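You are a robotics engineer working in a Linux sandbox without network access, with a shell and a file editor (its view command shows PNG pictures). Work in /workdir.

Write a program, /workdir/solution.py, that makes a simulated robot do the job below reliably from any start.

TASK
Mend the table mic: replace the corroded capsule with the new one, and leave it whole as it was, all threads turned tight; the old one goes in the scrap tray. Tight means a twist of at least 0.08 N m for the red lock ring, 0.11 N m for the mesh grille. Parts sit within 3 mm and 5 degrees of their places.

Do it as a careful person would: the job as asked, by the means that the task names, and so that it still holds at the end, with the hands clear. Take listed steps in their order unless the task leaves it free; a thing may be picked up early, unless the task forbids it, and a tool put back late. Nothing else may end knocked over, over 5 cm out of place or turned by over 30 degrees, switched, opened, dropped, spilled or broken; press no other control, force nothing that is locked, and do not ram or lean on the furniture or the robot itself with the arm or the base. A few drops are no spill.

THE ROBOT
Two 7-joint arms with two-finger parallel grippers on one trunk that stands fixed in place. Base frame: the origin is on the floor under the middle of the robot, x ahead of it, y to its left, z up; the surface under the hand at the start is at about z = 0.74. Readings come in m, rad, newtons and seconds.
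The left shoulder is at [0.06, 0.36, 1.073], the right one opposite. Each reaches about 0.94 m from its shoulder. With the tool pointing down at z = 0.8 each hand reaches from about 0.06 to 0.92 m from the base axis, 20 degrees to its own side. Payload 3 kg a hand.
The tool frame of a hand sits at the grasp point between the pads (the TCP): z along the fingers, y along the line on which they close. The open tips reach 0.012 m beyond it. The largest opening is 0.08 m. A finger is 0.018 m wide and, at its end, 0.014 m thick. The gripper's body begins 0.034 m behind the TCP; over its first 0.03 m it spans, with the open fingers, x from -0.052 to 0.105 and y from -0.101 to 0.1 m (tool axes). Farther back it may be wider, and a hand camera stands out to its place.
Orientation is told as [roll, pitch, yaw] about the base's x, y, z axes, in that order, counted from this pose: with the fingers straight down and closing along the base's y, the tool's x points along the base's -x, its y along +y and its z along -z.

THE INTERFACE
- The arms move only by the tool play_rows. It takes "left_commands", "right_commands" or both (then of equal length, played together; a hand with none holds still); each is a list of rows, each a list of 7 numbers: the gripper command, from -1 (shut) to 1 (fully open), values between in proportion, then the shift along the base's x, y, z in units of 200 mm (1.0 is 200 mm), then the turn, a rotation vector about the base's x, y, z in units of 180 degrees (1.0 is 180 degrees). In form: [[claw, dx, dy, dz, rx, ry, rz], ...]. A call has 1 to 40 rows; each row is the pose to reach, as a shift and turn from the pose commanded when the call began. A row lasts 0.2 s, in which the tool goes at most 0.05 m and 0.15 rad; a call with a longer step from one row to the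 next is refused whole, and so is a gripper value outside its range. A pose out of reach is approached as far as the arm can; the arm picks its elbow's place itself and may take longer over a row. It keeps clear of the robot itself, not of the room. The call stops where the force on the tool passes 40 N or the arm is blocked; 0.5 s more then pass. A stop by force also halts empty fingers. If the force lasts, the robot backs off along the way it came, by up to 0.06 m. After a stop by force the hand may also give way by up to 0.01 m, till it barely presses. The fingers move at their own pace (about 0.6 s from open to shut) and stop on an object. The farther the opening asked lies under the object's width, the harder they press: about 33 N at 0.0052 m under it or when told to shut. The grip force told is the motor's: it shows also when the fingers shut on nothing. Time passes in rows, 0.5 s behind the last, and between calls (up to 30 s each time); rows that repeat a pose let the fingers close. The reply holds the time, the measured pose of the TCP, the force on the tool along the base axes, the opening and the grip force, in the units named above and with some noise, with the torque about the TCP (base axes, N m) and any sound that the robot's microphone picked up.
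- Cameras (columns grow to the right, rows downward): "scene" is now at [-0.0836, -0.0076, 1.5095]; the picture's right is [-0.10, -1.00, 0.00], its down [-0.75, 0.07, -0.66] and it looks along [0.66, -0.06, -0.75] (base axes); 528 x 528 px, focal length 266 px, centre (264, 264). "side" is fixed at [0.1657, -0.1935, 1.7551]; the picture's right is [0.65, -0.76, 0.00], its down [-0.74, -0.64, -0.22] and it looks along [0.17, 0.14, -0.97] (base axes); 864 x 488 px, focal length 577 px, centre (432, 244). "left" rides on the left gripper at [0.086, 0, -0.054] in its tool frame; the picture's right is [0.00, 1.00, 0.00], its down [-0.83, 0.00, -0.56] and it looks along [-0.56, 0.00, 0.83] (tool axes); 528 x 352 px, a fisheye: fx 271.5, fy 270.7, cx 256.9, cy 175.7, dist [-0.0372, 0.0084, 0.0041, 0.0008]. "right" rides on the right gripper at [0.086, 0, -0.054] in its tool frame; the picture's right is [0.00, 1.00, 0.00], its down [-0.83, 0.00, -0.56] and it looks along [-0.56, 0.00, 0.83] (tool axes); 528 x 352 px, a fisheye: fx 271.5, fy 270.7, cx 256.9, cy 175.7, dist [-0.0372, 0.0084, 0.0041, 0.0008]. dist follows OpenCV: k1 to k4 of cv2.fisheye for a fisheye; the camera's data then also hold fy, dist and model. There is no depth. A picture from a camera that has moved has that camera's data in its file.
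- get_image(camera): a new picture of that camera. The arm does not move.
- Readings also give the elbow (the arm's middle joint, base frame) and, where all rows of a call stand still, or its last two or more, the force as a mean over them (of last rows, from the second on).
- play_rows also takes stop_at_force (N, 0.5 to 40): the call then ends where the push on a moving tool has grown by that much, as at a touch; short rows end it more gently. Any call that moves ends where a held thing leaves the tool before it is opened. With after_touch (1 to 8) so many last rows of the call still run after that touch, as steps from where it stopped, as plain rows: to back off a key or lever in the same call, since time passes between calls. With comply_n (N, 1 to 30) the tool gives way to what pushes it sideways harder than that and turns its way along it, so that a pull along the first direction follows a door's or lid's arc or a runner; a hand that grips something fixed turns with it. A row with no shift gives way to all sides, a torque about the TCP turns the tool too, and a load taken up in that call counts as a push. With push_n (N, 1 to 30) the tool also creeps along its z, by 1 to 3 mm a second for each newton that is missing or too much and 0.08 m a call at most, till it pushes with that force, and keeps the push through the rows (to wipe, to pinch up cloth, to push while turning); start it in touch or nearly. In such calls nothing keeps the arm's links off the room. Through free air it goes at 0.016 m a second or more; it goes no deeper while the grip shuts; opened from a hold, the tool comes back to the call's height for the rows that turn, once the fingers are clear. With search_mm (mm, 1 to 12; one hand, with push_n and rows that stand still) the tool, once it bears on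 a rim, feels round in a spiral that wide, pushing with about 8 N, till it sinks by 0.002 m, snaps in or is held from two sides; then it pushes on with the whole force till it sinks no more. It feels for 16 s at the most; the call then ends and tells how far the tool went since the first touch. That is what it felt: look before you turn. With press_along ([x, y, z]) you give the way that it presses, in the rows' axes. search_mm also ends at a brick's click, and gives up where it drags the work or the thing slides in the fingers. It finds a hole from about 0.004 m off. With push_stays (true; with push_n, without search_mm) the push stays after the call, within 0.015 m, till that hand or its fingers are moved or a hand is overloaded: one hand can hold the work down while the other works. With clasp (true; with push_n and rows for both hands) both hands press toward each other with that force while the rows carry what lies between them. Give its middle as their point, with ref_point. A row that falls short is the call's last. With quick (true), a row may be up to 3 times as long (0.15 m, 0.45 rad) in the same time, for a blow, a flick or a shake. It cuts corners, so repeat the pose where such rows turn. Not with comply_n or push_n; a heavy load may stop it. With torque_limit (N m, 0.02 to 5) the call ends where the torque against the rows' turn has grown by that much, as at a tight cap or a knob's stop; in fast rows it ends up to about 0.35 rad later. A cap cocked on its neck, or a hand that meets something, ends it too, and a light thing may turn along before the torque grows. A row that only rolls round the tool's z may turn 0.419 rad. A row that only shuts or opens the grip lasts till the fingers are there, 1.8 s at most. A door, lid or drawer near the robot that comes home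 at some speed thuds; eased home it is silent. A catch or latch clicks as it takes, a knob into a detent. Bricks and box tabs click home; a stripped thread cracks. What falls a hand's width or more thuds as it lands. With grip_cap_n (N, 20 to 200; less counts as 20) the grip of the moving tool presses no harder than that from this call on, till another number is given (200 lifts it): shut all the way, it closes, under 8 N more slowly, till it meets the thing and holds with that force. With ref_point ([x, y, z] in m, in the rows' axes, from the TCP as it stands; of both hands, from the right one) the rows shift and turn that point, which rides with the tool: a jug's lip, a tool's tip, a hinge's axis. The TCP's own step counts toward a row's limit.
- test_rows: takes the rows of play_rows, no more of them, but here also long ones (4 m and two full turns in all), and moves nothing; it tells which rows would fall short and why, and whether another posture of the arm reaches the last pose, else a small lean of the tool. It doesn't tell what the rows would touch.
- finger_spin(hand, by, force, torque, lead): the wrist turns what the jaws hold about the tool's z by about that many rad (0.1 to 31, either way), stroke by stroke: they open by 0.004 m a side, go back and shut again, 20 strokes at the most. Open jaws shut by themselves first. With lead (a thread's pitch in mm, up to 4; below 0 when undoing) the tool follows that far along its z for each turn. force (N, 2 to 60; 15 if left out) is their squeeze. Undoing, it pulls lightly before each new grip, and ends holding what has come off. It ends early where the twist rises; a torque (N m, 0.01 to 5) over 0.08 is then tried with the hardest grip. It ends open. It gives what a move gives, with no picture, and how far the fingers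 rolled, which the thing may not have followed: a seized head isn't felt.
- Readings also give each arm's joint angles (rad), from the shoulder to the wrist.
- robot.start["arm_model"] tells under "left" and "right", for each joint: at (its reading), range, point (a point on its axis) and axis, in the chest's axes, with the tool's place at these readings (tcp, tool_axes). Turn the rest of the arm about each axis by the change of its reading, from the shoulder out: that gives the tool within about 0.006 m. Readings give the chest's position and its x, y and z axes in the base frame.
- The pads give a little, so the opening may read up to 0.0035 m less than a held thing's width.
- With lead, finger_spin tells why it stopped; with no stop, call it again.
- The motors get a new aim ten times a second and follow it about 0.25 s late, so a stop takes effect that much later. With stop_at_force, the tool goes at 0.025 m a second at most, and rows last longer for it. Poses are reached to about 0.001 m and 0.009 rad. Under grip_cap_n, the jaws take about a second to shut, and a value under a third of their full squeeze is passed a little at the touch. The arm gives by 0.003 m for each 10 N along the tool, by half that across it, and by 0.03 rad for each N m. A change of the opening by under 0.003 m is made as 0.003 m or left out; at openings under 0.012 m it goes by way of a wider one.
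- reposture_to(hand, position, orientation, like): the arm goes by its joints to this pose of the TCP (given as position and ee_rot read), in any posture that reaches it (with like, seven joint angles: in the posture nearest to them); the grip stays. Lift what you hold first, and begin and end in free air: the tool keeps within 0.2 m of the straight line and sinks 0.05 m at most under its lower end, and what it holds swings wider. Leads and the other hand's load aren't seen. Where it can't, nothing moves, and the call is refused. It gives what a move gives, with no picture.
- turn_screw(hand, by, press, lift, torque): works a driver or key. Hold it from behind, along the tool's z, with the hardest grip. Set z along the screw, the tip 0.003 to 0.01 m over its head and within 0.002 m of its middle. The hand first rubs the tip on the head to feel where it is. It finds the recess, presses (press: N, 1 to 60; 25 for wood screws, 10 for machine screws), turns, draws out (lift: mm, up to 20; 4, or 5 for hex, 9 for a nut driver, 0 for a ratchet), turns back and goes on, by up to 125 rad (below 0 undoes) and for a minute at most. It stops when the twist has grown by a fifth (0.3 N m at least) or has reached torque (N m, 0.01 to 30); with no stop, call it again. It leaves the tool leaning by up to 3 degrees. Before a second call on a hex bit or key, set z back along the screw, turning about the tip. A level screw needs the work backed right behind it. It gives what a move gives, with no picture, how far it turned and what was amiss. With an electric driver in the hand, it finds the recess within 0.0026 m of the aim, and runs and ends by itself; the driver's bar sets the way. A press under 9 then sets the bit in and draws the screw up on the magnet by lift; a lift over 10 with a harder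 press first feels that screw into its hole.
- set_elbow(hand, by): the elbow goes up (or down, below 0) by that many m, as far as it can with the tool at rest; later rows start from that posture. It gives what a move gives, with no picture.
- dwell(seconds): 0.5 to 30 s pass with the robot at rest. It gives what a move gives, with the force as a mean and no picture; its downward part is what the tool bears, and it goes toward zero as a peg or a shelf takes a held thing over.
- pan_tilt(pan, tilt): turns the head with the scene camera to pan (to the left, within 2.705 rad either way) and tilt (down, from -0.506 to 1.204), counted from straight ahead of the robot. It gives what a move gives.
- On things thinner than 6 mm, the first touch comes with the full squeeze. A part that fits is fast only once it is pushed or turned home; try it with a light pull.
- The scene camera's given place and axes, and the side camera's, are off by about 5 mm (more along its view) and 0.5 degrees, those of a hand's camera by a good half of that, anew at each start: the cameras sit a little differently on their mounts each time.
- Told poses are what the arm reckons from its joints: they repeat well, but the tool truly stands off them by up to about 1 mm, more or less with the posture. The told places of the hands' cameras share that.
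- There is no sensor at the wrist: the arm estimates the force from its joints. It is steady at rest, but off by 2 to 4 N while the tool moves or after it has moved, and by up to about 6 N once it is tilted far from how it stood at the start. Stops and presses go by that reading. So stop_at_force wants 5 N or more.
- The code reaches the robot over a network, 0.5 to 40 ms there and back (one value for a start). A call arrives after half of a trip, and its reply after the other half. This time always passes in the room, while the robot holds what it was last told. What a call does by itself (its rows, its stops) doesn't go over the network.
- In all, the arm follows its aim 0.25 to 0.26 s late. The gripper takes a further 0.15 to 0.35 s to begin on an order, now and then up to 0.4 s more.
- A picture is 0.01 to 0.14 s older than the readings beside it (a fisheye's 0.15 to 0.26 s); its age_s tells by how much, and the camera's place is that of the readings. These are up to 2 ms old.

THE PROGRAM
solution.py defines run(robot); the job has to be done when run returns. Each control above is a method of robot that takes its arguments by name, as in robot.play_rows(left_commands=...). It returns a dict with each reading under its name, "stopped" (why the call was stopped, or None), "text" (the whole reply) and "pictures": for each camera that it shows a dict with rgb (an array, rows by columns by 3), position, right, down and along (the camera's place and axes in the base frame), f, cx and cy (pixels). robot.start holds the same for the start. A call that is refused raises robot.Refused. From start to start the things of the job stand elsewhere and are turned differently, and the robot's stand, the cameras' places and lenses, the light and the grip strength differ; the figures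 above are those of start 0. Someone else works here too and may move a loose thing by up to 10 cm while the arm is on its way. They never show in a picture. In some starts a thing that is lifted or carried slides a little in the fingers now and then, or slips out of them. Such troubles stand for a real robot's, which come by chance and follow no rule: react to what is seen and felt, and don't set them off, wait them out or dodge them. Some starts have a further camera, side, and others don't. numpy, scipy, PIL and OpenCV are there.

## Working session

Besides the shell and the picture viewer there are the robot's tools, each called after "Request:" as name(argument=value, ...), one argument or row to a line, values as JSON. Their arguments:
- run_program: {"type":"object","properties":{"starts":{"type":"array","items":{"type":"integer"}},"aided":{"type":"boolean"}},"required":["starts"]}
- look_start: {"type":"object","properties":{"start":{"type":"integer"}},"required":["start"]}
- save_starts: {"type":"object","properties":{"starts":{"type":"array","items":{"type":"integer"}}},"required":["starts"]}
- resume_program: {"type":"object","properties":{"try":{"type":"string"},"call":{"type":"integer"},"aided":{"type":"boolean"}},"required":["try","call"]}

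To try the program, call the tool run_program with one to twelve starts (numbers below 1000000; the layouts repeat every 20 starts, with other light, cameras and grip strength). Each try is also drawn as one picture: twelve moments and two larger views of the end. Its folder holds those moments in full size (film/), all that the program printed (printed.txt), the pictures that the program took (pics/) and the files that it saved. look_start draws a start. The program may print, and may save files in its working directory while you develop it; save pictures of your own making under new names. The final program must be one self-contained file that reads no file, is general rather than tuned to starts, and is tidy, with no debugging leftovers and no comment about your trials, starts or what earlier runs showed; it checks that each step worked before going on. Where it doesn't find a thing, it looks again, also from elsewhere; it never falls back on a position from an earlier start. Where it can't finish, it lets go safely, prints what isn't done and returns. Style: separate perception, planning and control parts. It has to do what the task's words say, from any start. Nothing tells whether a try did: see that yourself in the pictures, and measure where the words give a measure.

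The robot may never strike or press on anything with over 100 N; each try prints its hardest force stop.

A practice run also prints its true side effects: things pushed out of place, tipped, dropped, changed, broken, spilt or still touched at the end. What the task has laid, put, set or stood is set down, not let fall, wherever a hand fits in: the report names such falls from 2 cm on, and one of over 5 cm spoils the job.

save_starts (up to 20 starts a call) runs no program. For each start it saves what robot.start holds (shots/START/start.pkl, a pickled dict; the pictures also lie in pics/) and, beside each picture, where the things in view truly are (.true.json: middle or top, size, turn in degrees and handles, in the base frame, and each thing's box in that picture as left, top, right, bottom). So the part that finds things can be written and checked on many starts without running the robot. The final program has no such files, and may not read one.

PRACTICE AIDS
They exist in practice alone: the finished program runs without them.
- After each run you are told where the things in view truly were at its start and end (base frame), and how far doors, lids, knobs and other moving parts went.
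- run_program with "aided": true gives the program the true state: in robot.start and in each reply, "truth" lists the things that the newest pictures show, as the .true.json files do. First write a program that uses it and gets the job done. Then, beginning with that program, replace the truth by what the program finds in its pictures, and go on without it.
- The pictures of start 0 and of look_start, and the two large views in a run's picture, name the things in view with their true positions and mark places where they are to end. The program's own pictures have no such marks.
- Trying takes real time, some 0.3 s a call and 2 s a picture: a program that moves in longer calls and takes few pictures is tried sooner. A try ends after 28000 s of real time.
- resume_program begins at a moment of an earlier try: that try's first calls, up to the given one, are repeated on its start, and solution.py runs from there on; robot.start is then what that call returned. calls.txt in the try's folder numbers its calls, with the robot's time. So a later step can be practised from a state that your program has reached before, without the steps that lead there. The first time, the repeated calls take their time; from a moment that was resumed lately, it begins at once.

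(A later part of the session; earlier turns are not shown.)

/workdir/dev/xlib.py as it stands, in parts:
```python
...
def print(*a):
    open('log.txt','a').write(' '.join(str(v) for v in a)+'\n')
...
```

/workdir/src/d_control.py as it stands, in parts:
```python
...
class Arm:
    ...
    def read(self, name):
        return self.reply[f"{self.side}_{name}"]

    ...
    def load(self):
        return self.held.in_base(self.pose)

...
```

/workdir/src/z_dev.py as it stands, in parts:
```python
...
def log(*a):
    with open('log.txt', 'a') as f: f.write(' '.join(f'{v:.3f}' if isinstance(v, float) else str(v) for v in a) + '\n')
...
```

```bash
cd /workdir && grep -n -B10 -A8 "!!!!!" runs/041_start1015/log.txt | cut -c1-330; echo; grep -n "=====\|!!!!!\|T yellow\|in hand" runs/041_start1011/log.txt | sed -n '/put_on \[.foam/,$p' | cut -c1-120; echo; grep -n -B7 "!!!!!" runs/041_start1018/log.txt | cut -c1-200; grep "T yellow" runs/041_start1018/log.txt
```

```text
143-grille [(1.7, [0.0, 0.0, 1.0]), (1.7, [0.0, 0.0, 1.0]), (1.6, [0.0, 0.0, 1.0])]
144-mic 0.532 0.790 [-0.  0. -0.]
145-on mic ring 0.600 0.935 0.108 [-0.005 -0.007 -0.392]
146-#104 179.2 l 1 [0.3184, -0.0458, 0.9252] [113.2, -0.3, -0.1] F [-0.85, -1.14, 0.54] Tz -0.07 w 0.0468 g 0.0   
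147-#105 180.3 l 3 [0.3183, -0.0459, 0.8933] [113.2, 0.0, 0.0] F [-1.1, -1.4, 1.0] Tz 0.15 w 0.0468 g 0.1   
148-#106 182.3 l 7 [0.3186, -0.0458, 0.8586] [113.2, 0.0, 0.0] F [-1.5, -1.7, 1.0] Tz 0.16 w 0.0468 g 0.1 {'stop_at_force': 7.0}  
149-#107 183.9 l 1 [0.3197, -0.0453, 0.8587] [113.8, 0.0, 0.0] F [0.72, -0.01, 1.62] Tz 0.05 w 0.0312 g 44.1   
150-#108 185.3 l 4 [0.3198, -0.0452, 0.8588] [128.6, 0.0, 0.0] F [-2.4, -1.3, 0.3] Tz 0.08 w 0.0312 g 43.7   
151-#109 186.8 l 5 [0.3198, -0.0452, 0.8588] [143.5, 0.0, 0.0] F [-1.4, -0.2, 0.4] Tz 0.13 w 0.0312 g 44.1   
152-#110 190.8 l 17 [0.3195, -0.0451, 0.8596] [26.3, 0.0, 0.0] F [-3.7, -2.1, -2.6] Tz 0.01 w 0.0312 g 44.4  ['left hand out of reach, approached as far as the arm can: row 17 (row 17: joint 1, 7 at its end (1 is at the shoulder); short by 0.001 m and 0.279 rad'] 
153:!!!!! the left hand fell short of a pose
154-#111 192.3 l 1 [0.3195, -0.0451, 0.8596] [26.4, -0.1, 0.0] F [-1.32, -0.64, 0.49] Tz -0.03 w 0.0462 g 0.1   
155-#113 193.7 l 4 [0.3202, -0.0442, 0.9156] [25.9, 0.0, 0.0] F [-1.6, 0.8, -0.2] Tz -0.03 w 0.0462 g 0.0   
156-#115 198.1 l 19 [0.4199, 0.5084, 1.0939] [-0.1, 0.3, 0.1] F [-1.38, -0.58, 1.08] Tz 0.0 w 0.0462 g 0.1   
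157-#116 199.3 l 1 [0.42, 0.5084, 1.094] [-0.1, 0.3, 0.1] F [-1.43, -0.52, 0.64] Tz 0.0 w 0.0801 g 0.1   
158-===== take_off ['ring']
159-#117 202.3 l 0 [0.4202, 0.5097, 1.0928] [-0.1, 0.1, 0.1] F [-1.8, -1.0, 0.6] Tz 0.11 w 0.0801 g 0.1 {'hand': 'left', 'position': [0.420244, 0.510076, 1.0931], 'orientation': [0.0, 0.0, 0.0], 'like': [-0.4, -0.5, 0.0, 2.5, 0.0, 1.15, -0.4]}  
160-#119 209.9 l 35 [0.3197, -0.0447, 0.9253] [113.8, -0.1, -0.1] F [-0.79, -0.14, 0.54] Tz 0.02 w 0.0801 g 0.0   
161-#120 pic x023 left 

435:===== put_on ['foam']
456:      T yellow foam liner [0.493, 0.168, 0.765] yaw 22.0 tilt 90
457:in hand 0.164
458:!!!!! the foam slipped out of the fingers
463:===== search ['foam']
493:===== put_on ['foam']
511:      T yellow foam liner [0.51, 0.167, 0.765] yaw 25.0 tilt 88
512:in hand 0.071
513:!!!!! the foam slipped out of the fingers
518:===== search ['foam']
551:===== put_on ['foam']
569:      T yellow foam liner [0.508, 0.166, 0.765] yaw 12.0 tilt 90
570:in hand 0.084
571:!!!!! the foam slipped out of the fingers
576:===== search ['foam']
607:===== put_on ['foam']
625:      T yellow foam liner [0.417, 0.188, 0.916] yaw -30.0 tilt 89
626:in hand 0.713
636:      T yellow foam liner [0.417, 0.188, 0.765] yaw -30.0 tilt 90
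638:!!!!! the foam had to be moved for a better grip
643:===== put_on ['foam']
658:      T yellow foam liner [0.469, 0.008, 0.905] yaw 141.0 tilt 1
659:in hand 0.548
667:      T yellow foam liner [0.469, 0.01, 0.905] yaw 140.0 tilt 1
677:      T yellow foam liner [0.468, 0.007, 0.904] yaw 141.0 tilt 1
689:      T yellow foam liner [0.469, 0.008, 0.874] yaw 140.0 tilt 0
696:===== put_on ['grille']
743:===== tighten ['grille']
785:===== check []

404-#297 510.7 l 1 [0.3783, 0.2406, 0.7692] [0.2, -0.1, -0.1] F [1.89, 1.09, 0.96] Tz 0.07 w 0.0235 g 9.4  ['stopped in row 1 (left hand): the held thing left the tool; the commanded pose is now the m
405-#298 512.3 l 2 [0.3783, 0.2407, 0.7692] [0.2, -0.1, -0.1] F [1.87, 1.03, 0.96] Tz 0.07 w 0.0284 g 23.2   
406-#299 514.6 l 9 [0.3779, 0.2404, 0.9198] [0.2, -0.2, -0.1] F [1.1, 1.5, 0.4] Tz -0.09 w 0.0299 g 0.1   
407-#301 517.6 l 12 [0.3216, -0.0471, 0.9098] [-0.1, -0.2, 0.0] F [0.93, 0.42, 2.17] Tz 0.07 w 0.0299 g 0.1   
408-#302 pic x049 left 
409-      T yellow foam liner [0.379, 0.24, 0.764] yaw -88.0 tilt 0
410-in hand 0.185
411:!!!!! the foam slipped out of the fingers
      T yellow foam liner [0.32, -0.046, 0.874] yaw -89.0 tilt 0
      T yellow foam liner [0.32, -0.046, 0.887] yaw -89.0 tilt 1
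      T yellow foam liner [0.378, 0.242, 0.917] yaw -89.0 tilt 1
      T yellow foam liner [0.378, 0.242, 0.764] yaw -89.0 tilt 0
      T yellow foam liner [0.379, 0.24, 0.764] yaw -88.0 tilt 0
      T yellow foam liner [0.321, -0.047, 0.908] yaw -88.0 tilt 3
      T yellow foam liner [0.321, -0.047, 0.905] yaw -88.0 tilt 5
      T yellow foam liner [0.321, -0.047, 0.874] yaw -88.0 tilt 3
      T yellow foam liner [0.32, -0.047, 0.874] yaw -88.0 tilt 0
```

```bash
cd /workdir && sed -n 435,458p runs/041_start1011/log.txt | cut -c1-260; echo ...; sed -n 493,513p runs/041_start1011/log.txt | grep "^#\|T y" | cut -c1-260; echo ...; sed -n 551,571p runs/041_start1011/log.txt | grep "^#\|T y"| cut -c1-260; echo ...; sed -n 607,626p runs/041_start1011/log.txt | grep "^#\|T y"| cut -c1-260; echo; sed -n 394,406p runs/041_start1018/log.txt | cut -c1-300; grep -n "T yellow" runs/041_start1011/log.txt | head -5
```

```text
===== put_on ['foam']
#330 563.0 l 24 [0.4189, 0.5116, 1.0927] [0.1, 0.3, -0.1] F [-1.37, -0.47, 0.32] Tz -0.11 w 0.0462 g 0.0   
#331 564.3 l 1 [0.4189, 0.5116, 1.0927] [0.1, 0.3, -0.1] F [-1.28, -0.59, 0.35] Tz -0.11 w 0.08 g 0.0   
#332 569.2 l 0 [0.4203, 0.5099, 1.0929] [0.3, 0.0, 0.1] F [-1.3, -0.7, 0.7] Tz -0.03 w 0.08 g 0.1 {'hand': 'left', 'position': [0.419944, 0.510076, 1.093], 'orientation': [0.0, 0.0, 0.0], 'like': [-0.4, -0.5, 0.0, 2.5, 0.0, 1.15, -0.4]}  
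#334 572.5 l 13 [0.5256, 0.3715, 0.8242] [-0.2, 0.0, 0.1] F [-0.5, -0.26, 0.89] Tz -0.05 w 0.08 g 0.0   
#335 573.6 l 1 [0.5256, 0.3715, 0.8242] [-0.2, 0.0, 0.1] F [-0.67, -0.18, 0.97] Tz -0.04 w 0.048 g 0.0   
#336 pic x053 left 
      T red lock ring [0.469, 0.008, 0.852] yaw -19.0 tilt 0
grille [(0.4, [0.0, 0.0, 1.0]), (0.5, [0.0, 0.0, -1.0]), (0.6, [-0.6, 0.8, 0.0]), (0.7, [-0.6, 0.8, -0.0])]
foam [(1.9, [0.0, 0.0, 1.0]), (1.9, [0.0, 0.0, 1.0])]
old capsule [(1.6, [0.0, 0.0, 1.0]), (1.6, [0.0, 0.0, 1.0])]
foam [(1.9, [0.0, 0.0, 1.0]), (1.9, [0.0, 0.0, 1.0])]
#337 test_rows every row is in reach cpu 1.7
#338 576.6 l 3 [0.5256, 0.3715, 0.8242] [-0.2, 0.0, 0.1] F [-0.65, -0.12, 1.01] Tz -0.04 w 0.048 g 0.1   
#339 579.5 l 12 [0.5263, 0.3715, 0.769] [-0.2, 0.0, 0.1] F [-1.3, -0.2, 2.6] Tz -0.09 w 0.048 g 0.0 {'stop_at_force': 7.0}  
#340 580.7 l 1 [0.5263, 0.3718, 0.769] [-0.2, -0.1, -0.2] F [-1.74, -0.28, 1.42] Tz -0.18 w 0.0305 g 1.8   
#341 581.6 l 2 [0.5262, 0.3719, 0.769] [-0.2, -0.1, -0.2] F [-1.97, -0.28, 1.06] Tz -0.17 w 0.0305 g 1.3   
#342 584.1 l 9 [0.526, 0.3718, 0.9203] [-0.2, -0.1, -0.2] F [-1.1, 0.4, -0.7] Tz -0.05 w 0.0305 g 1.5   
#344 586.2 l 14 [0.4794, 0.0771, 0.9203] [-0.2, -0.1, 0.1] F [-1.3, 0.3, 0.5] Tz -0.13 w 0.03 g 0.1  ['heard: thud', 'stopped in row 9 (left hand): the held thing left the tool; the commanded pose is now the measured one'] 
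#345 588.4 l 8 [0.4696, 0.0085, 0.9095] [-0.2, -0.1, 0.1] F [-1.04, 0.48, 1.46] Tz 0.07 w 0.03 g 0.0   
#346 pic x054 left 
      T yellow foam liner [0.493, 0.168, 0.765] yaw 22.0 tilt 90
in hand 0.164
!!!!! the foam slipped out of the fingers
...
#368 test_rows every row is in reach cpu 1.3
#369 625.1 l 14 [0.4189, 0.5115, 1.0929] [-0.2, 0.1, 0.0] F [-1.06, -0.67, 0.06] Tz -0.02 w 0.08 g 0.1   
#370 626.8 l 0 [0.4201, 0.5099, 1.0933] [-0.2, 0.1, 0.1] F [-1.4, 2.0, 1.3] Tz -0.03 w 0.08 g 0.1 {'hand': 'left', 'position': [0.419944, 0.510076, 1.093], 'orientation': [0.0, 0.0, 0.0], 'like': [-0.4, -0.5, 0.0, 2.5, 0.0, 1.15, -0.4]}  
#372 630.7 l 16 [0.4816, 0.1638, 0.8188] [22.5, -12.2, -0.2] F [-0.15, -0.78, 1.42] Tz -0.06 w 0.08 g 0.1   
#373 631.9 l 1 [0.4815, 0.1638, 0.8189] [22.5, -12.2, -0.2] F [0.01, -0.68, 1.65] Tz -0.05 w 0.045 g 0.0   
#374 pic x060 left 
#375 test_rows every row is in reach cpu 1.4
#376 634.5 l 3 [0.4815, 0.1638, 0.8189] [22.5, -12.2, -0.2] F [0.04, -0.68, 1.61] Tz -0.05 w 0.045 g 0.1   
#377 637.2 l 11 [0.4928, 0.1688, 0.7651] [22.5, -12.2, -0.2] F [-1.6, -0.8, 2.1] Tz -0.03 w 0.045 g 0.0 {'stop_at_force': 7.0}  
#378 638.4 l 1 [0.4928, 0.1687, 0.7652] [22.0, -12.2, -0.2] F [-1.27, -0.11, 1.82] Tz -0.1 w 0.026 g 3.5   
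#379 639.8 l 2 [0.4928, 0.1687, 0.7654] [22.0, -12.2, -0.2] F [-1.23, 0.22, 1.66] Tz -0.1 w 0.0283 g 1.5   
#380 642.2 l 9 [0.4922, 0.1692, 0.9157] [22.3, -11.9, -0.2] F [-0.1, -1.1, 1.0] Tz -0.09 w 0.0272 g 0.0   
#382 647.4 l 22 [0.499, 0.3704, 0.9168] [-120.0, -12.0, 0.0] F [-1.39, -0.6, 0.59] Tz -0.11 w 0.0272 g 0.1   
#383 pic x061 left 
      T yellow foam liner [0.51, 0.167, 0.765] yaw 25.0 tilt 88
...
#405 test_rows every row is in reach cpu 1.9
#406 686.0 l 15 [0.4186, 0.5118, 1.0931] [0.0, 0.0, -0.1] F [-1.19, 0.24, 0.34] Tz -0.13 w 0.08 g 0.0   
#407 690.8 l 0 [0.4204, 0.5103, 1.093] [0.2, -0.2, 0.0] F [0.4, -0.8, -0.9] Tz -0.13 w 0.08 g 0.0 {'hand': 'left', 'position': [0.419944, 0.510076, 1.093], 'orientation': [0.0, 0.0, 0.0], 'like': [-0.4, -0.5, 0.0, 2.5, 0.0, 1.15, -0.4]}  
#409 697.6 r 30 [0.489, 0.1615, 0.8153] [-169.2, 24.1, -0.1] F [-0.6, 0.87, 1.53] Tz -0.06 w 0.08 g 0.1   
#410 698.7 r 1 [0.4891, 0.162, 0.8156] [-169.2, 24.1, -0.1] F [-0.79, 0.79, 2.06] Tz -0.01 w 0.052 g 0.0   
#411 pic x067 right 
#412 test_rows every row is in reach cpu 1.7
#413 701.7 r 3 [0.4891, 0.1619, 0.8156] [-168.2, 24.1, -0.1] F [-0.14, 0.5, 2.06] Tz -0.01 w 0.052 g 0.2   
#414 704.7 r 12 [0.5118, 0.1656, 0.7656] [-168.2, 24.1, -0.1] F [-1.0, 0.7, 2.4] Tz -0.04 w 0.052 g 0.0 {'stop_at_force': 7.0}  
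#415 706.2 r 1 [0.5118, 0.1667, 0.7654] [-168.2, 24.1, -0.1] F [-0.58, 0.98, 2.0] Tz -0.08 w 0.0255 g 3.5   
#416 707.9 r 2 [0.5118, 0.1663, 0.7655] [-168.2, 24.1, -0.1] F [-0.34, 0.89, 2.05] Tz -0.03 w 0.023 g 15.3   
#417 710.2 r 9 [0.5114, 0.1662, 0.917] [-168.2, 24.1, -0.1] F [1.4, 0.7, 0.0] Tz -0.06 w 0.0278 g 0.0   
#419 713.1 r 10 [0.4181, 0.1879, 0.9168] [150.1, 24.0, -0.1] F [-0.34, 0.5, 1.12] Tz 0.07 w 0.0278 g 0.0   
#420 pic x068 right 
      T yellow foam liner [0.508, 0.166, 0.765] yaw 12.0 tilt 90
...
#442 test_rows every row is in reach cpu 2.0
#443 752.1 l 15 [0.4177, 0.5121, 1.093] [-0.3, 0.1, 0.0] F [-1.17, -0.18, 0.52] Tz -0.07 w 0.08 g 0.0   
#444 757.6 l 0 [0.4197, 0.5095, 1.0933] [-0.1, -0.2, 0.1] F [-0.8, 0.2, 1.3] Tz -0.05 w 0.08 g 0.1 {'hand': 'left', 'position': [0.419944, 0.510076, 1.093], 'orientation': [0.0, 0.0, 0.0], 'like': [-0.4, -0.5, 0.0, 2.5, 0.0, 1.15, -0.4]}  
#446 764.6 r 31 [0.4863, 0.1605, 0.8155] [-168.8, 23.9, 0.2] F [0.06, 0.62, 1.44] Tz -0.04 w 0.0798 g 0.1   
#447 765.7 r 1 [0.4863, 0.1605, 0.8156] [-168.9, 23.9, 0.2] F [-0.06, 0.25, 2.06] Tz -0.03 w 0.0447 g 0.1   
#448 pic x074 right 
#449 test_rows every row is in reach cpu 1.7
#450 768.7 r 3 [0.4863, 0.1604, 0.8155] [-168.4, 23.9, 0.2] F [0.26, 1.07, 2.34] Tz -0.06 w 0.0447 g 0.1   
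#451 771.4 r 11 [0.509, 0.1647, 0.7658] [-168.4, 23.9, 0.2] F [1.6, 0.8, 1.6] Tz -0.02 w 0.0447 g 0.0 {'stop_at_force': 7.0}  
#452 772.6 r 1 [0.509, 0.1646, 0.7658] [-168.3, 23.9, 0.2] F [1.47, 0.97, 1.55] Tz -0.04 w 0.0283 g 1.6   
#453 773.5 r 2 [0.5089, 0.1647, 0.7658] [-168.3, 23.9, 0.2] F [1.34, 1.09, 1.39] Tz -0.04 w 0.0283 g 2.1   
#454 775.9 r 9 [0.5087, 0.1644, 0.9174] [-168.3, 24.0, 0.1] F [-0.1, -0.3, -0.4] Tz 0.0 w 0.028 g 1.1   
#456 778.7 r 10 [0.4183, 0.1874, 0.9169] [150.1, 23.9, -0.1] F [-0.21, -0.12, 0.52] Tz -0.07 w 0.028 g 1.2   
#457 pic x075 right 
      T yellow foam liner [0.417, 0.188, 0.916] yaw -30.0 tilt 89

#293 pic x048 left 
      T red lock ring [0.32, -0.047, 0.852] yaw -29.0 tilt 0
      T table mic [0.32, -0.047, 0.8] yaw -90.0 tilt 0
grille [(1.5, [0.0, 0.0, 1.0]), (1.8, [0.0, 0.0, -1.0])]
foam [(2.0, [-0.0, 0.0, 1.0]), (2.0, [0.0, 0.0, 1.0])]
old capsule [(0.7, [-0.0, 0.0, 1.0]), (0.8, [0.0, 0.0, 1.0])]
foam [(2.0, [-0.0, 0.0, 1.0]), (2.0, [0.0, 0.0, 1.0])]
#294 test_rows every row is in reach cpu 1.8
#295 506.7 l 3 [0.3782, 0.2409, 0.824] [0.2, -0.1, 0.4] F [0.88, 1.8, -0.12] Tz 0.06 w 0.0481 g 0.0   
#296 509.4 l 11 [0.3783, 0.2407, 0.769] [0.2, -0.1, -0.1] F [2.0, 1.1, 1.0] Tz 0.08 w 0.0481 g 0.2 {'stop_at_force': 7.0}  
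#297 510.7 l 1 [0.3783, 0.2406, 0.7692] [0.2, -0.1, -0.1] F [1.89, 1.09, 0.96] Tz 0.07 w 0.0235 g 9.4  ['stopped in row 1 (left hand): the held thing left the tool; the commanded pose is now the measured one'] 
#298 512.3 l 2 [0.3783, 0.2407, 0.7692] [0.2, -0.1, -0.1] F [1.87, 1.03, 0.96] Tz 0.07 w 0.0284 g 23.2   
#299 514.6 l 9 [0.3779, 0.2404, 0.9198] [0.2, -0.2, -0.1] F [1.1, 1.5, 0.4] Tz -0.09 w 0.0299 g 0.1   
89:      T yellow foam liner [0.469, 0.005, 0.874] yaw -88.0 tilt 0
120:      T yellow foam liner [0.47, 0.007, 0.887] yaw -91.0 tilt 1
126:      T yellow foam liner [0.527, 0.371, 0.917] yaw -92.0 tilt 1
137:      T yellow foam liner [0.527, 0.371, 0.764] yaw -92.0 tilt 0
456:      T yellow foam liner [0.493, 0.168, 0.765] yaw 22.0 tilt 90
```

```bash
cd /workdir && python3 - <<'E'
import glob,re,collections
st=collections.defaultdict(list)
for f in sorted(glob.glob('runs/02[5-9]_start*/log.txt')+glob.glob('runs/0[34]*_start*/log.txt')):
    L=open(f).read().split('\n'); step=''
    calls=[]
    for i,l in enumerate(L):
        if l.startswith('====='): step=l
        m=re.match(r"#\d+ [\d.]+ ([lr]) (\d+) \[(.*?)\] \[(.*?)\].* w ([\d.]+) g ([\d.]+)",l)
        if m: calls.append((i,step,int(m[2]),float(m[3].split(',')[2]),float(m[4].split(',')[1]),float(m[5]),float(m[6]),l))
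    for k in range(1,len(calls)-3):
        a,b,c,d=calls[k-1:k+3]
        if 'foam' in b[1] and b[2]==1 and c[2]==2 and a[5]>0.036 and b[5]<0.034 and c[5]<0.034:
            res='?'
            for l in L[c[0]:c[0]+40]:
                if l.startswith('in hand'): res='ok' if float(l.split()[2])>0.45 else 'LOST'; break
            kind='mic' if b[3]>0.82 else 'ends' if abs(max(b[5],c[5],d[5])-0.028)<0.0012 else 'side'
            odd=min(b[5],c[5])<(0.0272 if kind=='ends' else 0.029) or max(b[6],c[6])>6
            st[kind,odd,res].append(f[5:18].replace('_start','/').split('/log')[0]+f' {b[5]:.4f}/{b[6]} {c[5]:.4f}/{c[6]} {d[5]:.4f}/{d[6]}')
for k,v in sorted(st.items()): print(k,len(v), v[:6] if (k[1] or k[2]=='LOST' or k[0]=='ends') else v[:2])
E
```

```text
('ends', False, 'LOST') 2 ['026/178/ 0.0286/1.5 0.0286/1.7 0.0286/1.4', '027/170/ 0.0288/1.5 0.0288/1.3 0.0288/1.9']
('ends', False, 'ok') 7 ['027/171/ 0.0288/2.1 0.0288/2.3 0.0288/2.0', '027/174/ 0.0292/1.4 0.0292/1.0 0.0292/1.9', '030/170/ 0.0291/2.0 0.0291/1.7 0.0291/1.8', '031/185/ 0.0289/1.8 0.0287/0.9 0.0287/1.6', '033/211/ 0.0288/3.0 0.0286/1.4 0.0286/2.2', '033/211/ 0.0290/2.0 0.0290/1.5 0.0288/2.0']
('ends', True, 'LOST') 2 ['041/1011 0.0260/3.5 0.0283/1.5 0.0272/0.0', '041/1011 0.0255/3.5 0.0230/15.3 0.0278/0.0']
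('mic', False, 'LOST') 2 ['027/174/ 0.0300/1.4 0.0300/0.8 0.0300/0.9', '027/176/ 0.0306/1.4 0.0320/5.7 0.0326/8.2']
('mic', False, 'ok') 2 ['026/171/ 0.0296/0.6 0.0298/0.8 0.0298/0.9', '033/211/ 0.0313/5.1 0.0309/4.1 0.0444/0.1']
('mic', True, 'LOST') 10 ['025/164/ 0.0327/12.1 0.0327/12.4 0.0327/12.4', '025/171/ 0.0326/19.0 0.0326/18.7 0.0326/18.7', '025/171/ 0.0326/21.4 0.0326/21.4 0.0326/21.3', '026/168/ 0.0325/16.3 0.0325/16.0 0.0325/16.6', '026/170/ 0.0328/16.5 0.0328/16.2 0.0328/16.4', '026/178/ 0.0326/15.9 0.0326/17.1 0.0326/16.4']
('mic', True, 'ok') 86 ['025/161/ 0.0328/10.7 0.0328/10.9 0.0328/10.4', '025/162/ 0.0328/9.8 0.0328/10.0 0.0328/9.6', '025/167/ 0.0327/10.7 0.0327/10.3 0.0327/10.8', '025/173/ 0.0324/11.5 0.0324/10.9 0.0324/11.1', '025/175/ 0.0328/16.0 0.0326/16.0 0.0326/16.2', '025/178/ 0.0326/18.7 0.0326/19.1 0.0326/19.3']
('side', False, '?') 3 ['027/170/ 0.0302/1.2 0.0302/1.2 0.0302/1.4', '028/170/ 0.0302/2.0 0.0302/1.2 0.0302/1.4']
('side', False, 'LOST') 8 ['026/162/ 0.0307/2.9 0.0307/2.9 0.0304/2.5', '026/162/ 0.0304/1.7 0.0302/1.1 0.0374/0.1', '026/162/ 0.0304/1.8 0.0302/1.5 0.0374/0.1', '026/162/ 0.0304/1.2 0.0302/1.4 0.0374/0.1', '026/178/ 0.0297/1.5 0.0297/1.9 0.0295/1.2', '026/178/ 0.0297/1.0 0.0297/1.0 0.0297/1.2']
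('side', False, 'ok') 71 ['025/162/ 0.0309/3.7 0.0302/1.4 0.0302/1.1', '025/164/ 0.0298/1.5 0.0302/3.1 0.0304/4.4']
('side', True, 'LOST') 1 ['041/1018 0.0235/9.4 0.0284/23.2 0.0299/0.1']
('side', True, 'ok') 10 ['025/161/ 0.0320/7.4 0.0320/7.5 0.0320/7.4', '026/178/ 0.0266/2.1 0.0266/2.1 0.0266/2.4', '027/159/ 0.0232/8.9 0.0304/1.6 0.0301/1.5', '030/170/ 0.0230/9.3 0.0300/1.8 0.0300/0.9', '031/186/ 0.0323/8.8 0.0323/9.8 0.0323/9.6', '031/187/ 0.0238/9.1 0.0305/1.4 0.0305/1.6']
```

```bash
cd /workdir && python3 - <<'E'
import glob,pickle,numpy as np,collections
res=collections.defaultdict(list)
for d in sorted(glob.glob('runs/03[459]_start*')+glob.glob('runs/041_start*')):
    fs=sorted(glob.glob(d+'/x*.pkl'))[::-1]
    for key,z in (('foam',0.874),('lock ring',0.852),('new capsule',0.860),('grille',0.868)):
        for f in fs[:14]:
            T=pickle.load(open(f,'rb'))['truth'] or []
            t=[x for x in T if key in x['name'] and 'centre' in x]
            m=[x for x in T if ('table mic' in x['name'] or ('new capsule' in x['name'] and key!='new capsule')) and 'centre' in x]
            if t and m:
                c=np.array(t[0]['centre']); res[key].append((np.hypot(*(c-m[0]['centre'])[:2])*1000,(c[2]-z)*1000,t[0]['tilt'],d[5:])); break
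for k,v in res.items():
    print(k,len(v),'max xy',max(v,key=lambda a:a[0])[::3],'max dz',max(v,key=lambda a:abs(a[1]))[1::2],'max tilt',max(v,key=lambda a:a[2])[2:])
E
```

```text
foam 46 max xy (np.float64(1.414213562373095), '041_start1019') max dz (np.float64(0.0), '034_start204') max tilt (0, '034_start204')
lock ring 46 max xy (np.float64(1.0000000000000009), '034_start217') max dz (np.float64(0.0), '034_start204') max tilt (0, '034_start204')
new capsule 46 max xy (np.float64(0.0), '034_start204') max dz (np.float64(0.0), '034_start204') max tilt (0, '034_start204')
grille 46 max xy (np.float64(0.0), '034_start204') max dz (np.float64(0.0), '034_start204') max tilt (0, '034_start204')
```

Request:
run_program(
  starts=[2003,2004,2005,2006,2007,2008,2009,2012,2013,2014,2015,2016],
  aided=true,
)

```text
start 2003: the program ran to its end; ended at 676 s after 412 calls; force stops 0; side effects: none; picture: runs/042_start2003/film.png
truly, at the start (base frame, m): new capsule middle [0.433, -0.1, 0.76], turned -59.0 degrees; mesh grille middle [0.32, 0.005, 0.868], turned -90.0 degrees; scrap tray top [0.475, 0.335, 0.753], turned -90.0 degrees; microphone leaflet middle [0.675, 0.125, 0.873], turned -90.0 degrees; scrap tray middle [0.475, 0.335, 0.76], turned -90.0 degrees; blue project board middle [0.38, 0.125, 0.75], turned -90.0 degrees
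truly, at the end (base frame, m): new capsule middle [0.321, 0.006, 0.86], turned -58.0 degrees; mesh grille middle [0.321, 0.006, 0.868], turned -53.0 degrees; corroded capsule middle [0.478, 0.335, 0.771], turned -90.0 degrees; scrap tray top [0.475, 0.335, 0.753], turned -90.0 degrees; scrap tray middle [0.475, 0.335, 0.76], turned -90.0 degrees; cooler power button middle [0.589, -0.613, 0.76], slid to -0.0 (shut 0.0, open 0.001); cooler speed button middle [0.618, -0.582, 0.76], slid to -0.0 (shut 0.0, open 0.001); cooler cool button middle [0.648, -0.55, 0.76], slid to -0.0 (shut 0.0, open 0.001); cooler swing button middle [0.677, -0.519, 0.76], slid to -0.0 (shut 0.0, open 0.001); teal band t-shirt middle [0.628, 0.719, 0.776], its own corners (two of the hem, then the upper outer ends) [[0.623, 0.798, 0.745], [0.631, 0.726, 0.745], [0.529, 0.669, 0.745], [0.704, 0.773, 0.745]], the middle of its top edge [0.605, 0.635, 0.749], 21% lying open; shirt basket middle [0.618, 0.722, 0.785], turned 180.0 degrees
truly, parts that move: cooler power button slides from 0 (shut) to 1 (open) mm: -0 at the start, -0 to -0 on the way, -0 at the end; cooler speed button slides from 0 (shut) to 1 (open) mm: -0 at the start, -0 to -0 on the way, -0 at the end; cooler cool button slides from 0 (shut) to 1 (open) mm: -0 at the start, -0 to -0 on the way, -0 at the end; cooler swing button slides from 0 (shut) to 1 (open) mm: -0 at the start, -0 to -0 on the way, -0 at the end
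The ring is tight at 0.48 N m.
Setback: the foam is no longer as it was
The grille is tight at 0.44 N m.
The mic is mended.

start 2004: the program ran to its end; ended at 708 s after 425 calls; force stops 0; side effects: none; picture: runs/042_start2004/film.png
truly, at the start (base frame, m): new capsule middle [0.604, -0.252, 0.76], turned -135.0 degrees; mesh grille middle [0.47, -0.145, 0.868], turned -90.0 degrees; scrap tray top [0.625, 0.185, 0.753], turned -90.0 degrees; table mic middle [0.47, -0.145, 0.8], turned -90.0 degrees; scrap tray middle [0.625, 0.185, 0.76], turned -90.0 degrees; microphone leaflet middle [0.825, -0.025, 0.873], turned -90.0 degrees; blue project board middle [0.53, -0.025, 0.75], turned -90.0 degrees
truly, at the end (base frame, m): new capsule middle [0.468, -0.139, 0.86], turned 29.0 degrees; mesh grille middle [0.468, -0.139, 0.868], turned -79.0 degrees; corroded capsule middle [0.622, 0.178, 0.771], turned -89.0 degrees; scrap tray top [0.625, 0.185, 0.753], turned -90.0 degrees
Setback: the grille slipped out of the fingers
Setback: the new capsule had to be moved for a better grip
The ring is tight at 0.45 N m.
The grille is tight at 0.43 N m.
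The mic is mended.

start 2005: the program ran to its end; ended at 641 s after 392 calls; force stops 0; side effects: none; picture: runs/042_start2005/film.png
truly, at the start (base frame, m): new capsule middle [0.483, -0.285, 0.76], turned 126.0 degrees; mesh grille middle [0.42, -0.145, 0.868], turned -90.0 degrees; scrap tray top [0.575, 0.185, 0.753], turned -90.0 degrees; microphone leaflet middle [0.775, -0.025, 0.873], turned -90.0 degrees; scrap tray middle [0.575, 0.185, 0.76], turned -90.0 degrees; table mic middle [0.42, -0.145, 0.8], turned -90.0 degrees
truly, at the end (base frame, m): new capsule middle [0.419, -0.143, 0.86], turned -53.0 degrees; mesh grille middle [0.419, -0.143, 0.868], turned -17.0 degrees; corroded capsule middle [0.57, 0.184, 0.771], turned -89.0 degrees; scrap tray top [0.575, 0.185, 0.753], turned -90.0 degrees; teal band t-shirt middle [0.727, 0.569, 0.776], its own corners (two of the hem, then the upper outer ends) [[0.723, 0.648, 0.745], [0.731, 0.576, 0.745], [0.629, 0.52, 0.745], [0.804, 0.624, 0.745]], the middle of its top edge [0.704, 0.485, 0.749], 21% lying open; shirt basket middle [0.718, 0.572, 0.785], turned 180.0 degrees
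Setback: the ring is no longer as it was
The ring is tight at 0.44 N m.
The grille is tight at 0.35 N m.
The mic is mended.

start 2006: the program ran to its end; ended at 691 s after 412 calls; force stops 0; side effects: none; picture: runs/042_start2006/film.png
truly, at the start (base frame, m): new capsule middle [0.659, -0.284, 0.76], turned -43.0 degrees; mesh grille middle [0.52, -0.195, 0.868], turned -90.0 degrees; scrap tray top [0.675, 0.135, 0.753], turned -90.0 degrees; table mic middle [0.52, -0.195, 0.8], turned -90.0 degrees; blue project board middle [0.58, -0.075, 0.75], turned -90.0 degrees; scrap tray middle [0.675, 0.135, 0.76], turned -90.0 degrees
truly, at the end (base frame, m): new capsule middle [0.519, -0.193, 0.86], turned -64.0 degrees; mesh grille middle [0.519, -0.193, 0.868], turned -39.0 degrees; corroded capsule middle [0.675, 0.141, 0.771], turned -88.0 degrees; scrap tray top [0.675, 0.135, 0.753], turned -90.0 degrees
Setback: the new capsule had to be moved for a better grip
The ring is tight at 0.43 N m.
The grille is tight at 0.36 N m.
The mic is mended.

start 2007: the program ran to its end; ended at 718 s after 417 calls; force stops 0; side effects: none; picture: runs/042_start2007/film.png
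truly, at the start (base frame, m): new capsule middle [0.465, -0.277, 0.76], turned 168.0 degrees; mesh grille middle [0.32, -0.195, 0.868], turned -90.0 degrees; scrap tray top [0.475, 0.135, 0.753], turned -90.0 degrees; microphone leaflet middle [0.675, -0.075, 0.873], turned -90.0 degrees; scrap tray middle [0.475, 0.135, 0.76], turned -90.0 degrees; blue project board middle [0.38, -0.075, 0.75], turned -90.0 degrees
truly, at the end (base frame, m): new capsule middle [0.32, -0.196, 0.86], turned -71.0 degrees; mesh grille middle [0.32, -0.196, 0.868], turned -52.0 degrees; corroded capsule middle [0.479, 0.135, 0.771], turned -87.0 degrees; scrap tray top [0.475, 0.135, 0.753], turned -90.0 degrees; teal band t-shirt middle [0.627, 0.519, 0.776], its own corners (two of the hem, then the upper outer ends) [[0.623, 0.598, 0.745], [0.631, 0.526, 0.745], [0.529, 0.47, 0.745], [0.704, 0.574, 0.745]], the middle of its top edge [0.604, 0.435, 0.749], 21% lying open; shirt basket middle [0.618, 0.522, 0.785], turned 180.0 degrees
Setback: the new capsule had to be moved for a better grip
The ring is tight at 0.42 N m.
The grille is tight at 0.45 N m.
The mic is mended.

start 2008: the program ran to its end; ended at 806 s after 477 calls; force stops 0; side effects: none; picture: runs/042_start2008/film.png
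truly, at the start (base frame, m): new capsule middle [0.465, -0.192, 0.76], turned 116.0 degrees; mesh grille middle [0.32, -0.095, 0.868], turned -90.0 degrees; scrap tray top [0.475, 0.235, 0.753], turned -90.0 degrees; microphone leaflet middle [0.675, 0.025, 0.873], turned -90.0 degrees; scrap tray middle [0.475, 0.235, 0.76], turned -90.0 degrees; table mic middle [0.32, -0.095, 0.8], turned -90.0 degrees; blue project board middle [0.38, 0.025, 0.75], turned -90.0 degrees
truly, at the end (base frame, m): new capsule middle [0.321, -0.097, 0.86], turned -60.0 degrees; mesh grille middle [0.321, -0.097, 0.868], turned -29.0 degrees; corroded capsule middle [0.479, 0.236, 0.771], turned -20.0 degrees; scrap tray top [0.475, 0.235, 0.753], turned -90.0 degrees; teal band t-shirt middle [0.627, 0.619, 0.776], its own corners (two of the hem, then the upper outer ends) [[0.623, 0.698, 0.745], [0.631, 0.626, 0.745], [0.529, 0.57, 0.745], [0.704, 0.674, 0.745]], the middle of its top edge [0.604, 0.535, 0.749], 21% lying open; shirt basket middle [0.618, 0.622, 0.785], turned 180.0 degrees; cooler speed button middle [0.618, -0.681, 0.76], slid to -0.0 (shut 0.0, open 0.001); cooler power button middle [0.589, -0.713, 0.76], slid to -0.0 (shut 0.0, open 0.001); cooler cool button middle [0.648, -0.65, 0.76], slid to -0.0 (shut 0.0, open 0.001); cooler swing button middle [0.677, -0.619, 0.76], slid to -0.0 (shut 0.0, open 0.001); scrap tray middle [0.475, 0.235, 0.76], turned -90.0 degrees
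truly, parts that move: cooler speed button slides from 0 (shut) to 1 (open) mm: -0 at the start, -0 to -0 on the way, -0 at the end; cooler cool button slides from 0 (shut) to 1 (open) mm: -0 at the start, -0 to -0 on the way, -0 at the end; cooler swing button slides from 0 (shut) to 1 (open) mm: -0 at the start, -0 to -0 on the way, -0 at the end; cooler power button slides from 0 (shut) to 1 (open) mm: -0 at the start, -0 to -0 on the way, -0 at the end
Setback: the old capsule slipped out of the fingers
Setback: the new capsule had to be moved for a better grip
The ring is tight at 0.31 N m.
The grille is tight at 0.50 N m.
The mic is mended.

start 2009: the program ran to its end; ended at 341 s after 202 calls; force stops 0; side effects: none; picture: runs/042_start2009/film.png
truly, at the start (base frame, m): new capsule middle [0.618, -0.199, 0.76], turned -32.0 degrees; mesh grille middle [0.47, -0.045, 0.868], turned -90.0 degrees; scrap tray top [0.625, 0.285, 0.753], turned -90.0 degrees; blue project board middle [0.53, 0.075, 0.75], turned -90.0 degrees; table mic middle [0.47, -0.045, 0.8], turned -90.0 degrees; scrap tray middle [0.625, 0.285, 0.76], turned -90.0 degrees
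truly, at the end (base frame, m): yellow foam liner middle [0.53, 0.313, 0.764], turned -88.0 degrees; new capsule middle [0.71, -0.043, 0.751], turned 64.0 degrees; red lock ring middle [0.451, 0.212, 0.756], turned -11.0 degrees; mesh grille middle [0.583, 0.11, 0.783], turned -44.0 degrees; corroded capsule middle [0.627, 0.283, 0.771], turned -89.0 degrees; scrap tray top [0.625, 0.285, 0.753], turned -90.0 degrees
truly, parts that move: seventh cooler louvre turns from 0 (shut) to 35 (open) degrees: 0 at the start, 0 to 0 on the way, 0 at the end; sixth cooler louvre turns from 0 (shut) to 35 (open) degrees: 0 at the start, 0 to 0 on the way, 0 at the end
Setback: the new capsule slipped out of the fingers
Setback: no pose for the next step is within reach
Setback: no pose for the next step is within reach
Setback: no pose for the next step is within reach
Setback: no pose for the next step is within reach
Setback: no pose for the next step is within reach
Setback: no pose for the next step is within reach
Setback: no pose for the next step is within reach
Not done: the new capsule has not been fitted; the ring has not been fitted; the foam has not been fitted; the grille has not been fitted.

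start 2012: the program ran to its end; ended at 670 s after 400 calls; force stops 0; side effects: none; picture: runs/042_start2012/film.png
truly, at the start (base frame, m): new capsule middle [0.555, -0.191, 0.76], turned 144.0 degrees; mesh grille middle [0.47, -0.045, 0.868], turned -90.0 degrees; scrap tray top [0.625, 0.285, 0.753], turned -90.0 degrees; table mic middle [0.47, -0.045, 0.8], turned -90.0 degrees; scrap tray middle [0.625, 0.285, 0.76], turned -90.0 degrees; blue project board middle [0.53, 0.075, 0.75], turned -90.0 degrees; microphone leaflet middle [0.825, 0.075, 0.873], turned -90.0 degrees
truly, at the end (base frame, m): new capsule middle [0.471, -0.045, 0.86], turned -39.0 degrees; mesh grille middle [0.471, -0.045, 0.868], turned -44.0 degrees; corroded capsule middle [0.625, 0.284, 0.771], turned -90.0 degrees; scrap tray top [0.625, 0.285, 0.753], turned -90.0 degrees
The ring is tight at 0.51 N m.
The grille is tight at 0.58 N m.
The mic is mended.

start 2013: the program ran to its end; ended at 660 s after 396 calls; force stops 1, the hardest at 40 N; side effects: none; picture: runs/042_start2013/film.png
truly, at the start (base frame, m): new capsule middle [0.454, -0.144, 0.76], turned -109.0 degrees; mesh grille middle [0.32, 0.005, 0.868], turned -90.0 degrees; scrap tray top [0.475, 0.335, 0.753], turned -90.0 degrees; scrap tray middle [0.475, 0.335, 0.76], turned -90.0 degrees; microphone leaflet middle [0.675, 0.125, 0.873], turned -90.0 degrees
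truly, at the end (base frame, m): new capsule middle [0.324, 0.005, 0.86], turned 48.0 degrees; mesh grille middle [0.324, 0.005, 0.868], turned -38.0 degrees; corroded capsule middle [0.48, 0.334, 0.771], turned -90.0 degrees; scrap tray top [0.475, 0.334, 0.753], turned -90.0 degrees; scrap tray middle [0.475, 0.334, 0.76], turned -90.0 degrees; cooler power button middle [0.589, -0.613, 0.76], slid to -0.0 (shut 0.0, open 0.001); cooler speed button middle [0.618, -0.582, 0.76], slid to -0.0 (shut 0.0, open 0.001); cooler cool button middle [0.648, -0.55, 0.76], slid to -0.0 (shut 0.0, open 0.001); cooler swing button middle [0.677, -0.519, 0.76], slid to -0.0 (shut 0.0, open 0.001); teal band t-shirt middle [0.628, 0.719, 0.776], its own corners (two of the hem, then the upper outer ends) [[0.623, 0.798, 0.745], [0.631, 0.726, 0.745], [0.529, 0.669, 0.745], [0.704, 0.773, 0.745]], the middle of its top edge [0.605, 0.635, 0.749], 21% lying open; shirt basket middle [0.618, 0.722, 0.785], turned 180.0 degrees
truly, parts that move: cooler power button slides from 0 (shut) to 1 (open) mm: -0 at the start, -0 to -0 on the way, -0 at the end; cooler speed button slides from 0 (shut) to 1 (open) mm: -0 at the start, -0 to -0 on the way, -0 at the end; cooler cool button slides from 0 (shut) to 1 (open) mm: -0 at the start, -0 to -0 on the way, -0 at the end; cooler swing button slides from 0 (shut) to 1 (open) mm: -0 at the start, -0 to -0 on the way, -0 at the end; seventh cooler louvre turns from 0 (shut) to 35 (open) degrees: 0 at the start, 0 to 0 on the way, 0 at the end; sixth cooler louvre turns from 0 (shut) to 35 (open) degrees: 0 at the start, 0 to 0 on the way, 0 at the end
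The ring is tight at 0.43 N m.
The grille is tight at 0.41 N m.
The mic is mended.

start 2014: the program ran to its end; ended at 840 s after 496 calls; force stops 0; side effects: none; picture: runs/042_start2014/film.png
truly, at the start (base frame, m): new capsule middle [0.495, -0.368, 0.751], turned -154.0 degrees; mesh grille middle [0.32, -0.145, 0.868], turned -90.0 degrees; scrap tray top [0.475, 0.185, 0.753], turned -90.0 degrees; table mic middle [0.32, -0.145, 0.8], turned -90.0 degrees; blue project board middle [0.38, -0.025, 0.75], turned -90.0 degrees; scrap tray middle [0.475, 0.185, 0.76], turned -90.0 degrees
truly, at the end (base frame, m): new capsule middle [0.32, -0.144, 0.86], turned -52.0 degrees; mesh grille middle [0.32, -0.144, 0.868], turned -25.0 degrees; corroded capsule middle [0.473, 0.189, 0.771], turned -89.0 degrees; scrap tray top [0.475, 0.185, 0.753], turned -90.0 degrees; teal band t-shirt middle [0.627, 0.569, 0.776], its own corners (two of the hem, then the upper outer ends) [[0.623, 0.648, 0.745], [0.631, 0.576, 0.745], [0.529, 0.52, 0.745], [0.704, 0.624, 0.745]], the middle of its top edge [0.604, 0.485, 0.749], 21% lying open; shirt basket middle [0.618, 0.572, 0.785], turned 180.0 degrees; cooler cool button middle [0.648, -0.7, 0.76], slid to -0.0 (shut 0.0, open 0.001); cooler speed button middle [0.618, -0.731, 0.76], slid to -0.0 (shut 0.0, open 0.001)
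truly, parts that move: cooler cool button slides from 0 (shut) to 1 (open) mm: -0 at the start, -0 to -0 on the way, -0 at the end; cooler speed button slides from 0 (shut) to 1 (open) mm: -0 at the start, -0 to -0 on the way, -0 at the end; cooler swing button slides from 0 (shut) to 1 (open) mm: -0 at the start, -0 to -0 on the way, -0 at the end; cooler power button slides from 0 (shut) to 1 (open) mm: -0 at the start, -0 to -0 on the way, -0 at the end; seventh cooler louvre turns from 0 (shut) to 35 (open) degrees: 0 at the start, 0 to 0 on the way, 0 at the end; sixth cooler louvre turns from 0 (shut) to 35 (open) degrees: 0 at the start, 0 to 0 on the way, 0 at the end; fifth cooler louvre turns from 0 (shut) to 35 (open) degrees: 0 at the start, 0 to 0 on the way, 0 at the end; fourth cooler louvre turns from 0 (shut) to 35 (open) degrees: 0 at the start, 0 to 0 on the way, 0 at the end
Setback: the new capsule slipped out of the fingers
Setback: the new capsule had to be moved for a better grip
The ring is tight at 0.34 N m.
The grille is tight at 0.48 N m.
The mic is mended.

start 2015: the program ran to its end; ended at 733 s after 439 calls; force stops 0; side effects: none; picture: runs/042_start2015/film.png
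truly, at the start (base frame, m): new capsule middle [0.482, -0.12, 0.76], turned 161.0 degrees; mesh grille middle [0.32, -0.045, 0.868], turned -90.0 degrees; scrap tray top [0.475, 0.285, 0.753], turned -90.0 degrees; microphone leaflet middle [0.675, 0.075, 0.873], turned -90.0 degrees; scrap tray middle [0.475, 0.285, 0.76], turned -90.0 degrees; blue project board middle [0.38, 0.075, 0.75], turned -90.0 degrees; cooler swing button middle [0.677, -0.569, 0.76], slid to -0.0 (shut 0.0, open 0.001); cooler cool button middle [0.648, -0.6, 0.76], slid to -0.0 (shut 0.0, open 0.001); table mic middle [0.32, -0.045, 0.8], turned -90.0 degrees
truly, at the end (base frame, m): new capsule middle [0.32, -0.047, 0.86], turned -59.0 degrees; mesh grille middle [0.32, -0.047, 0.868], turned -20.0 degrees; corroded capsule middle [0.48, 0.284, 0.771], turned -88.0 degrees; scrap tray top [0.475, 0.285, 0.753], turned -90.0 degrees; cooler power button middle [0.589, -0.663, 0.76], slid to -0.0 (shut 0.0, open 0.001); cooler speed button middle [0.618, -0.632, 0.76], slid to -0.0 (shut 0.0, open 0.001); teal band t-shirt middle [0.628, 0.669, 0.776], its own corners (two of the hem, then the upper outer ends) [[0.623, 0.748, 0.745], [0.631, 0.676, 0.745], [0.529, 0.619, 0.745], [0.704, 0.723, 0.745]], the middle of its top edge [0.605, 0.585, 0.749], 21% lying open; scrap tray middle [0.475, 0.285, 0.76], turned -90.0 degrees; cooler cool button middle [0.648, -0.6, 0.76], slid to -0.0 (shut 0.0, open 0.001); shirt basket middle [0.618, 0.672, 0.785], turned 180.0 degrees; cooler swing button middle [0.677, -0.569, 0.76], slid to -0.0 (shut 0.0, open 0.001)
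truly, parts that move: cooler swing button slides from 0 (shut) to 1 (open) mm: -0 at the start, -0 to -0 on the way, -0 at the end; cooler cool button slides from 0 (shut) to 1 (open) mm: -0 at the start, -0 to -0 on the way, -0 at the end; cooler power button slides from 0 (shut) to 1 (open) mm: -0 at the start, -0 to -0 on the way, -0 at the end; cooler speed button slides from 0 (shut) to 1 (open) mm: -0 at the start, -0 to -0 on the way, -0 at the end
Setback: the new capsule had to be moved for a better grip
The ring is tight at 0.43 N m.
The grille is tight at 0.45 N m.
The mic is mended.

start 2016: the program ran to its end; ended at 721 s after 441 calls; force stops 0; side effects: none; picture: runs/042_start2016/film.png
truly, at the start (base frame, m): new capsule middle [0.476, -0.202, 0.76], turned 177.0 degrees; mesh grille middle [0.37, -0.095, 0.868], turned -90.0 degrees; scrap tray top [0.525, 0.235, 0.753], turned -90.0 degrees; microphone leaflet middle [0.725, 0.025, 0.873], turned -90.0 degrees; scrap tray middle [0.525, 0.235, 0.76], turned -90.0 degrees; blue project board middle [0.43, 0.025, 0.75], turned -90.0 degrees; table mic middle [0.37, -0.095, 0.8], turned -90.0 degrees
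truly, at the end (base frame, m): new capsule middle [0.372, -0.095, 0.86], turned -85.0 degrees; mesh grille middle [0.372, -0.095, 0.868], turned -32.0 degrees; corroded capsule middle [0.526, 0.229, 0.771], turned -91.0 degrees; scrap tray top [0.525, 0.235, 0.753], turned -90.0 degrees; teal band t-shirt middle [0.677, 0.619, 0.776], its own corners (two of the hem, then the upper outer ends) [[0.673, 0.698, 0.745], [0.681, 0.626, 0.745], [0.579, 0.57, 0.745], [0.754, 0.674, 0.745]], the middle of its top edge [0.654, 0.535, 0.749], 21% lying open; shirt basket middle [0.668, 0.622, 0.785], turned 180.0 degrees; cooler power button middle [0.639, -0.713, 0.76], slid to -0.0 (shut 0.0, open 0.001); scrap tray middle [0.525, 0.235, 0.76], turned -90.0 degrees; cooler speed button middle [0.668, -0.681, 0.76], slid to -0.0 (shut 0.0, open 0.001)
truly, parts that move: cooler speed button slides from 0 (shut) to 1 (open) mm: -0 at the start, -0 to -0 on the way, -0 at the end; cooler power button slides from 0 (shut) to 1 (open) mm: -0 at the start, -0 to -0 on the way, -0 at the end
Setback: the new capsule had to be moved for a better grip
The ring is tight at 0.34 N m.
The grille is tight at 0.40 N m.
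The mic is mended.
```

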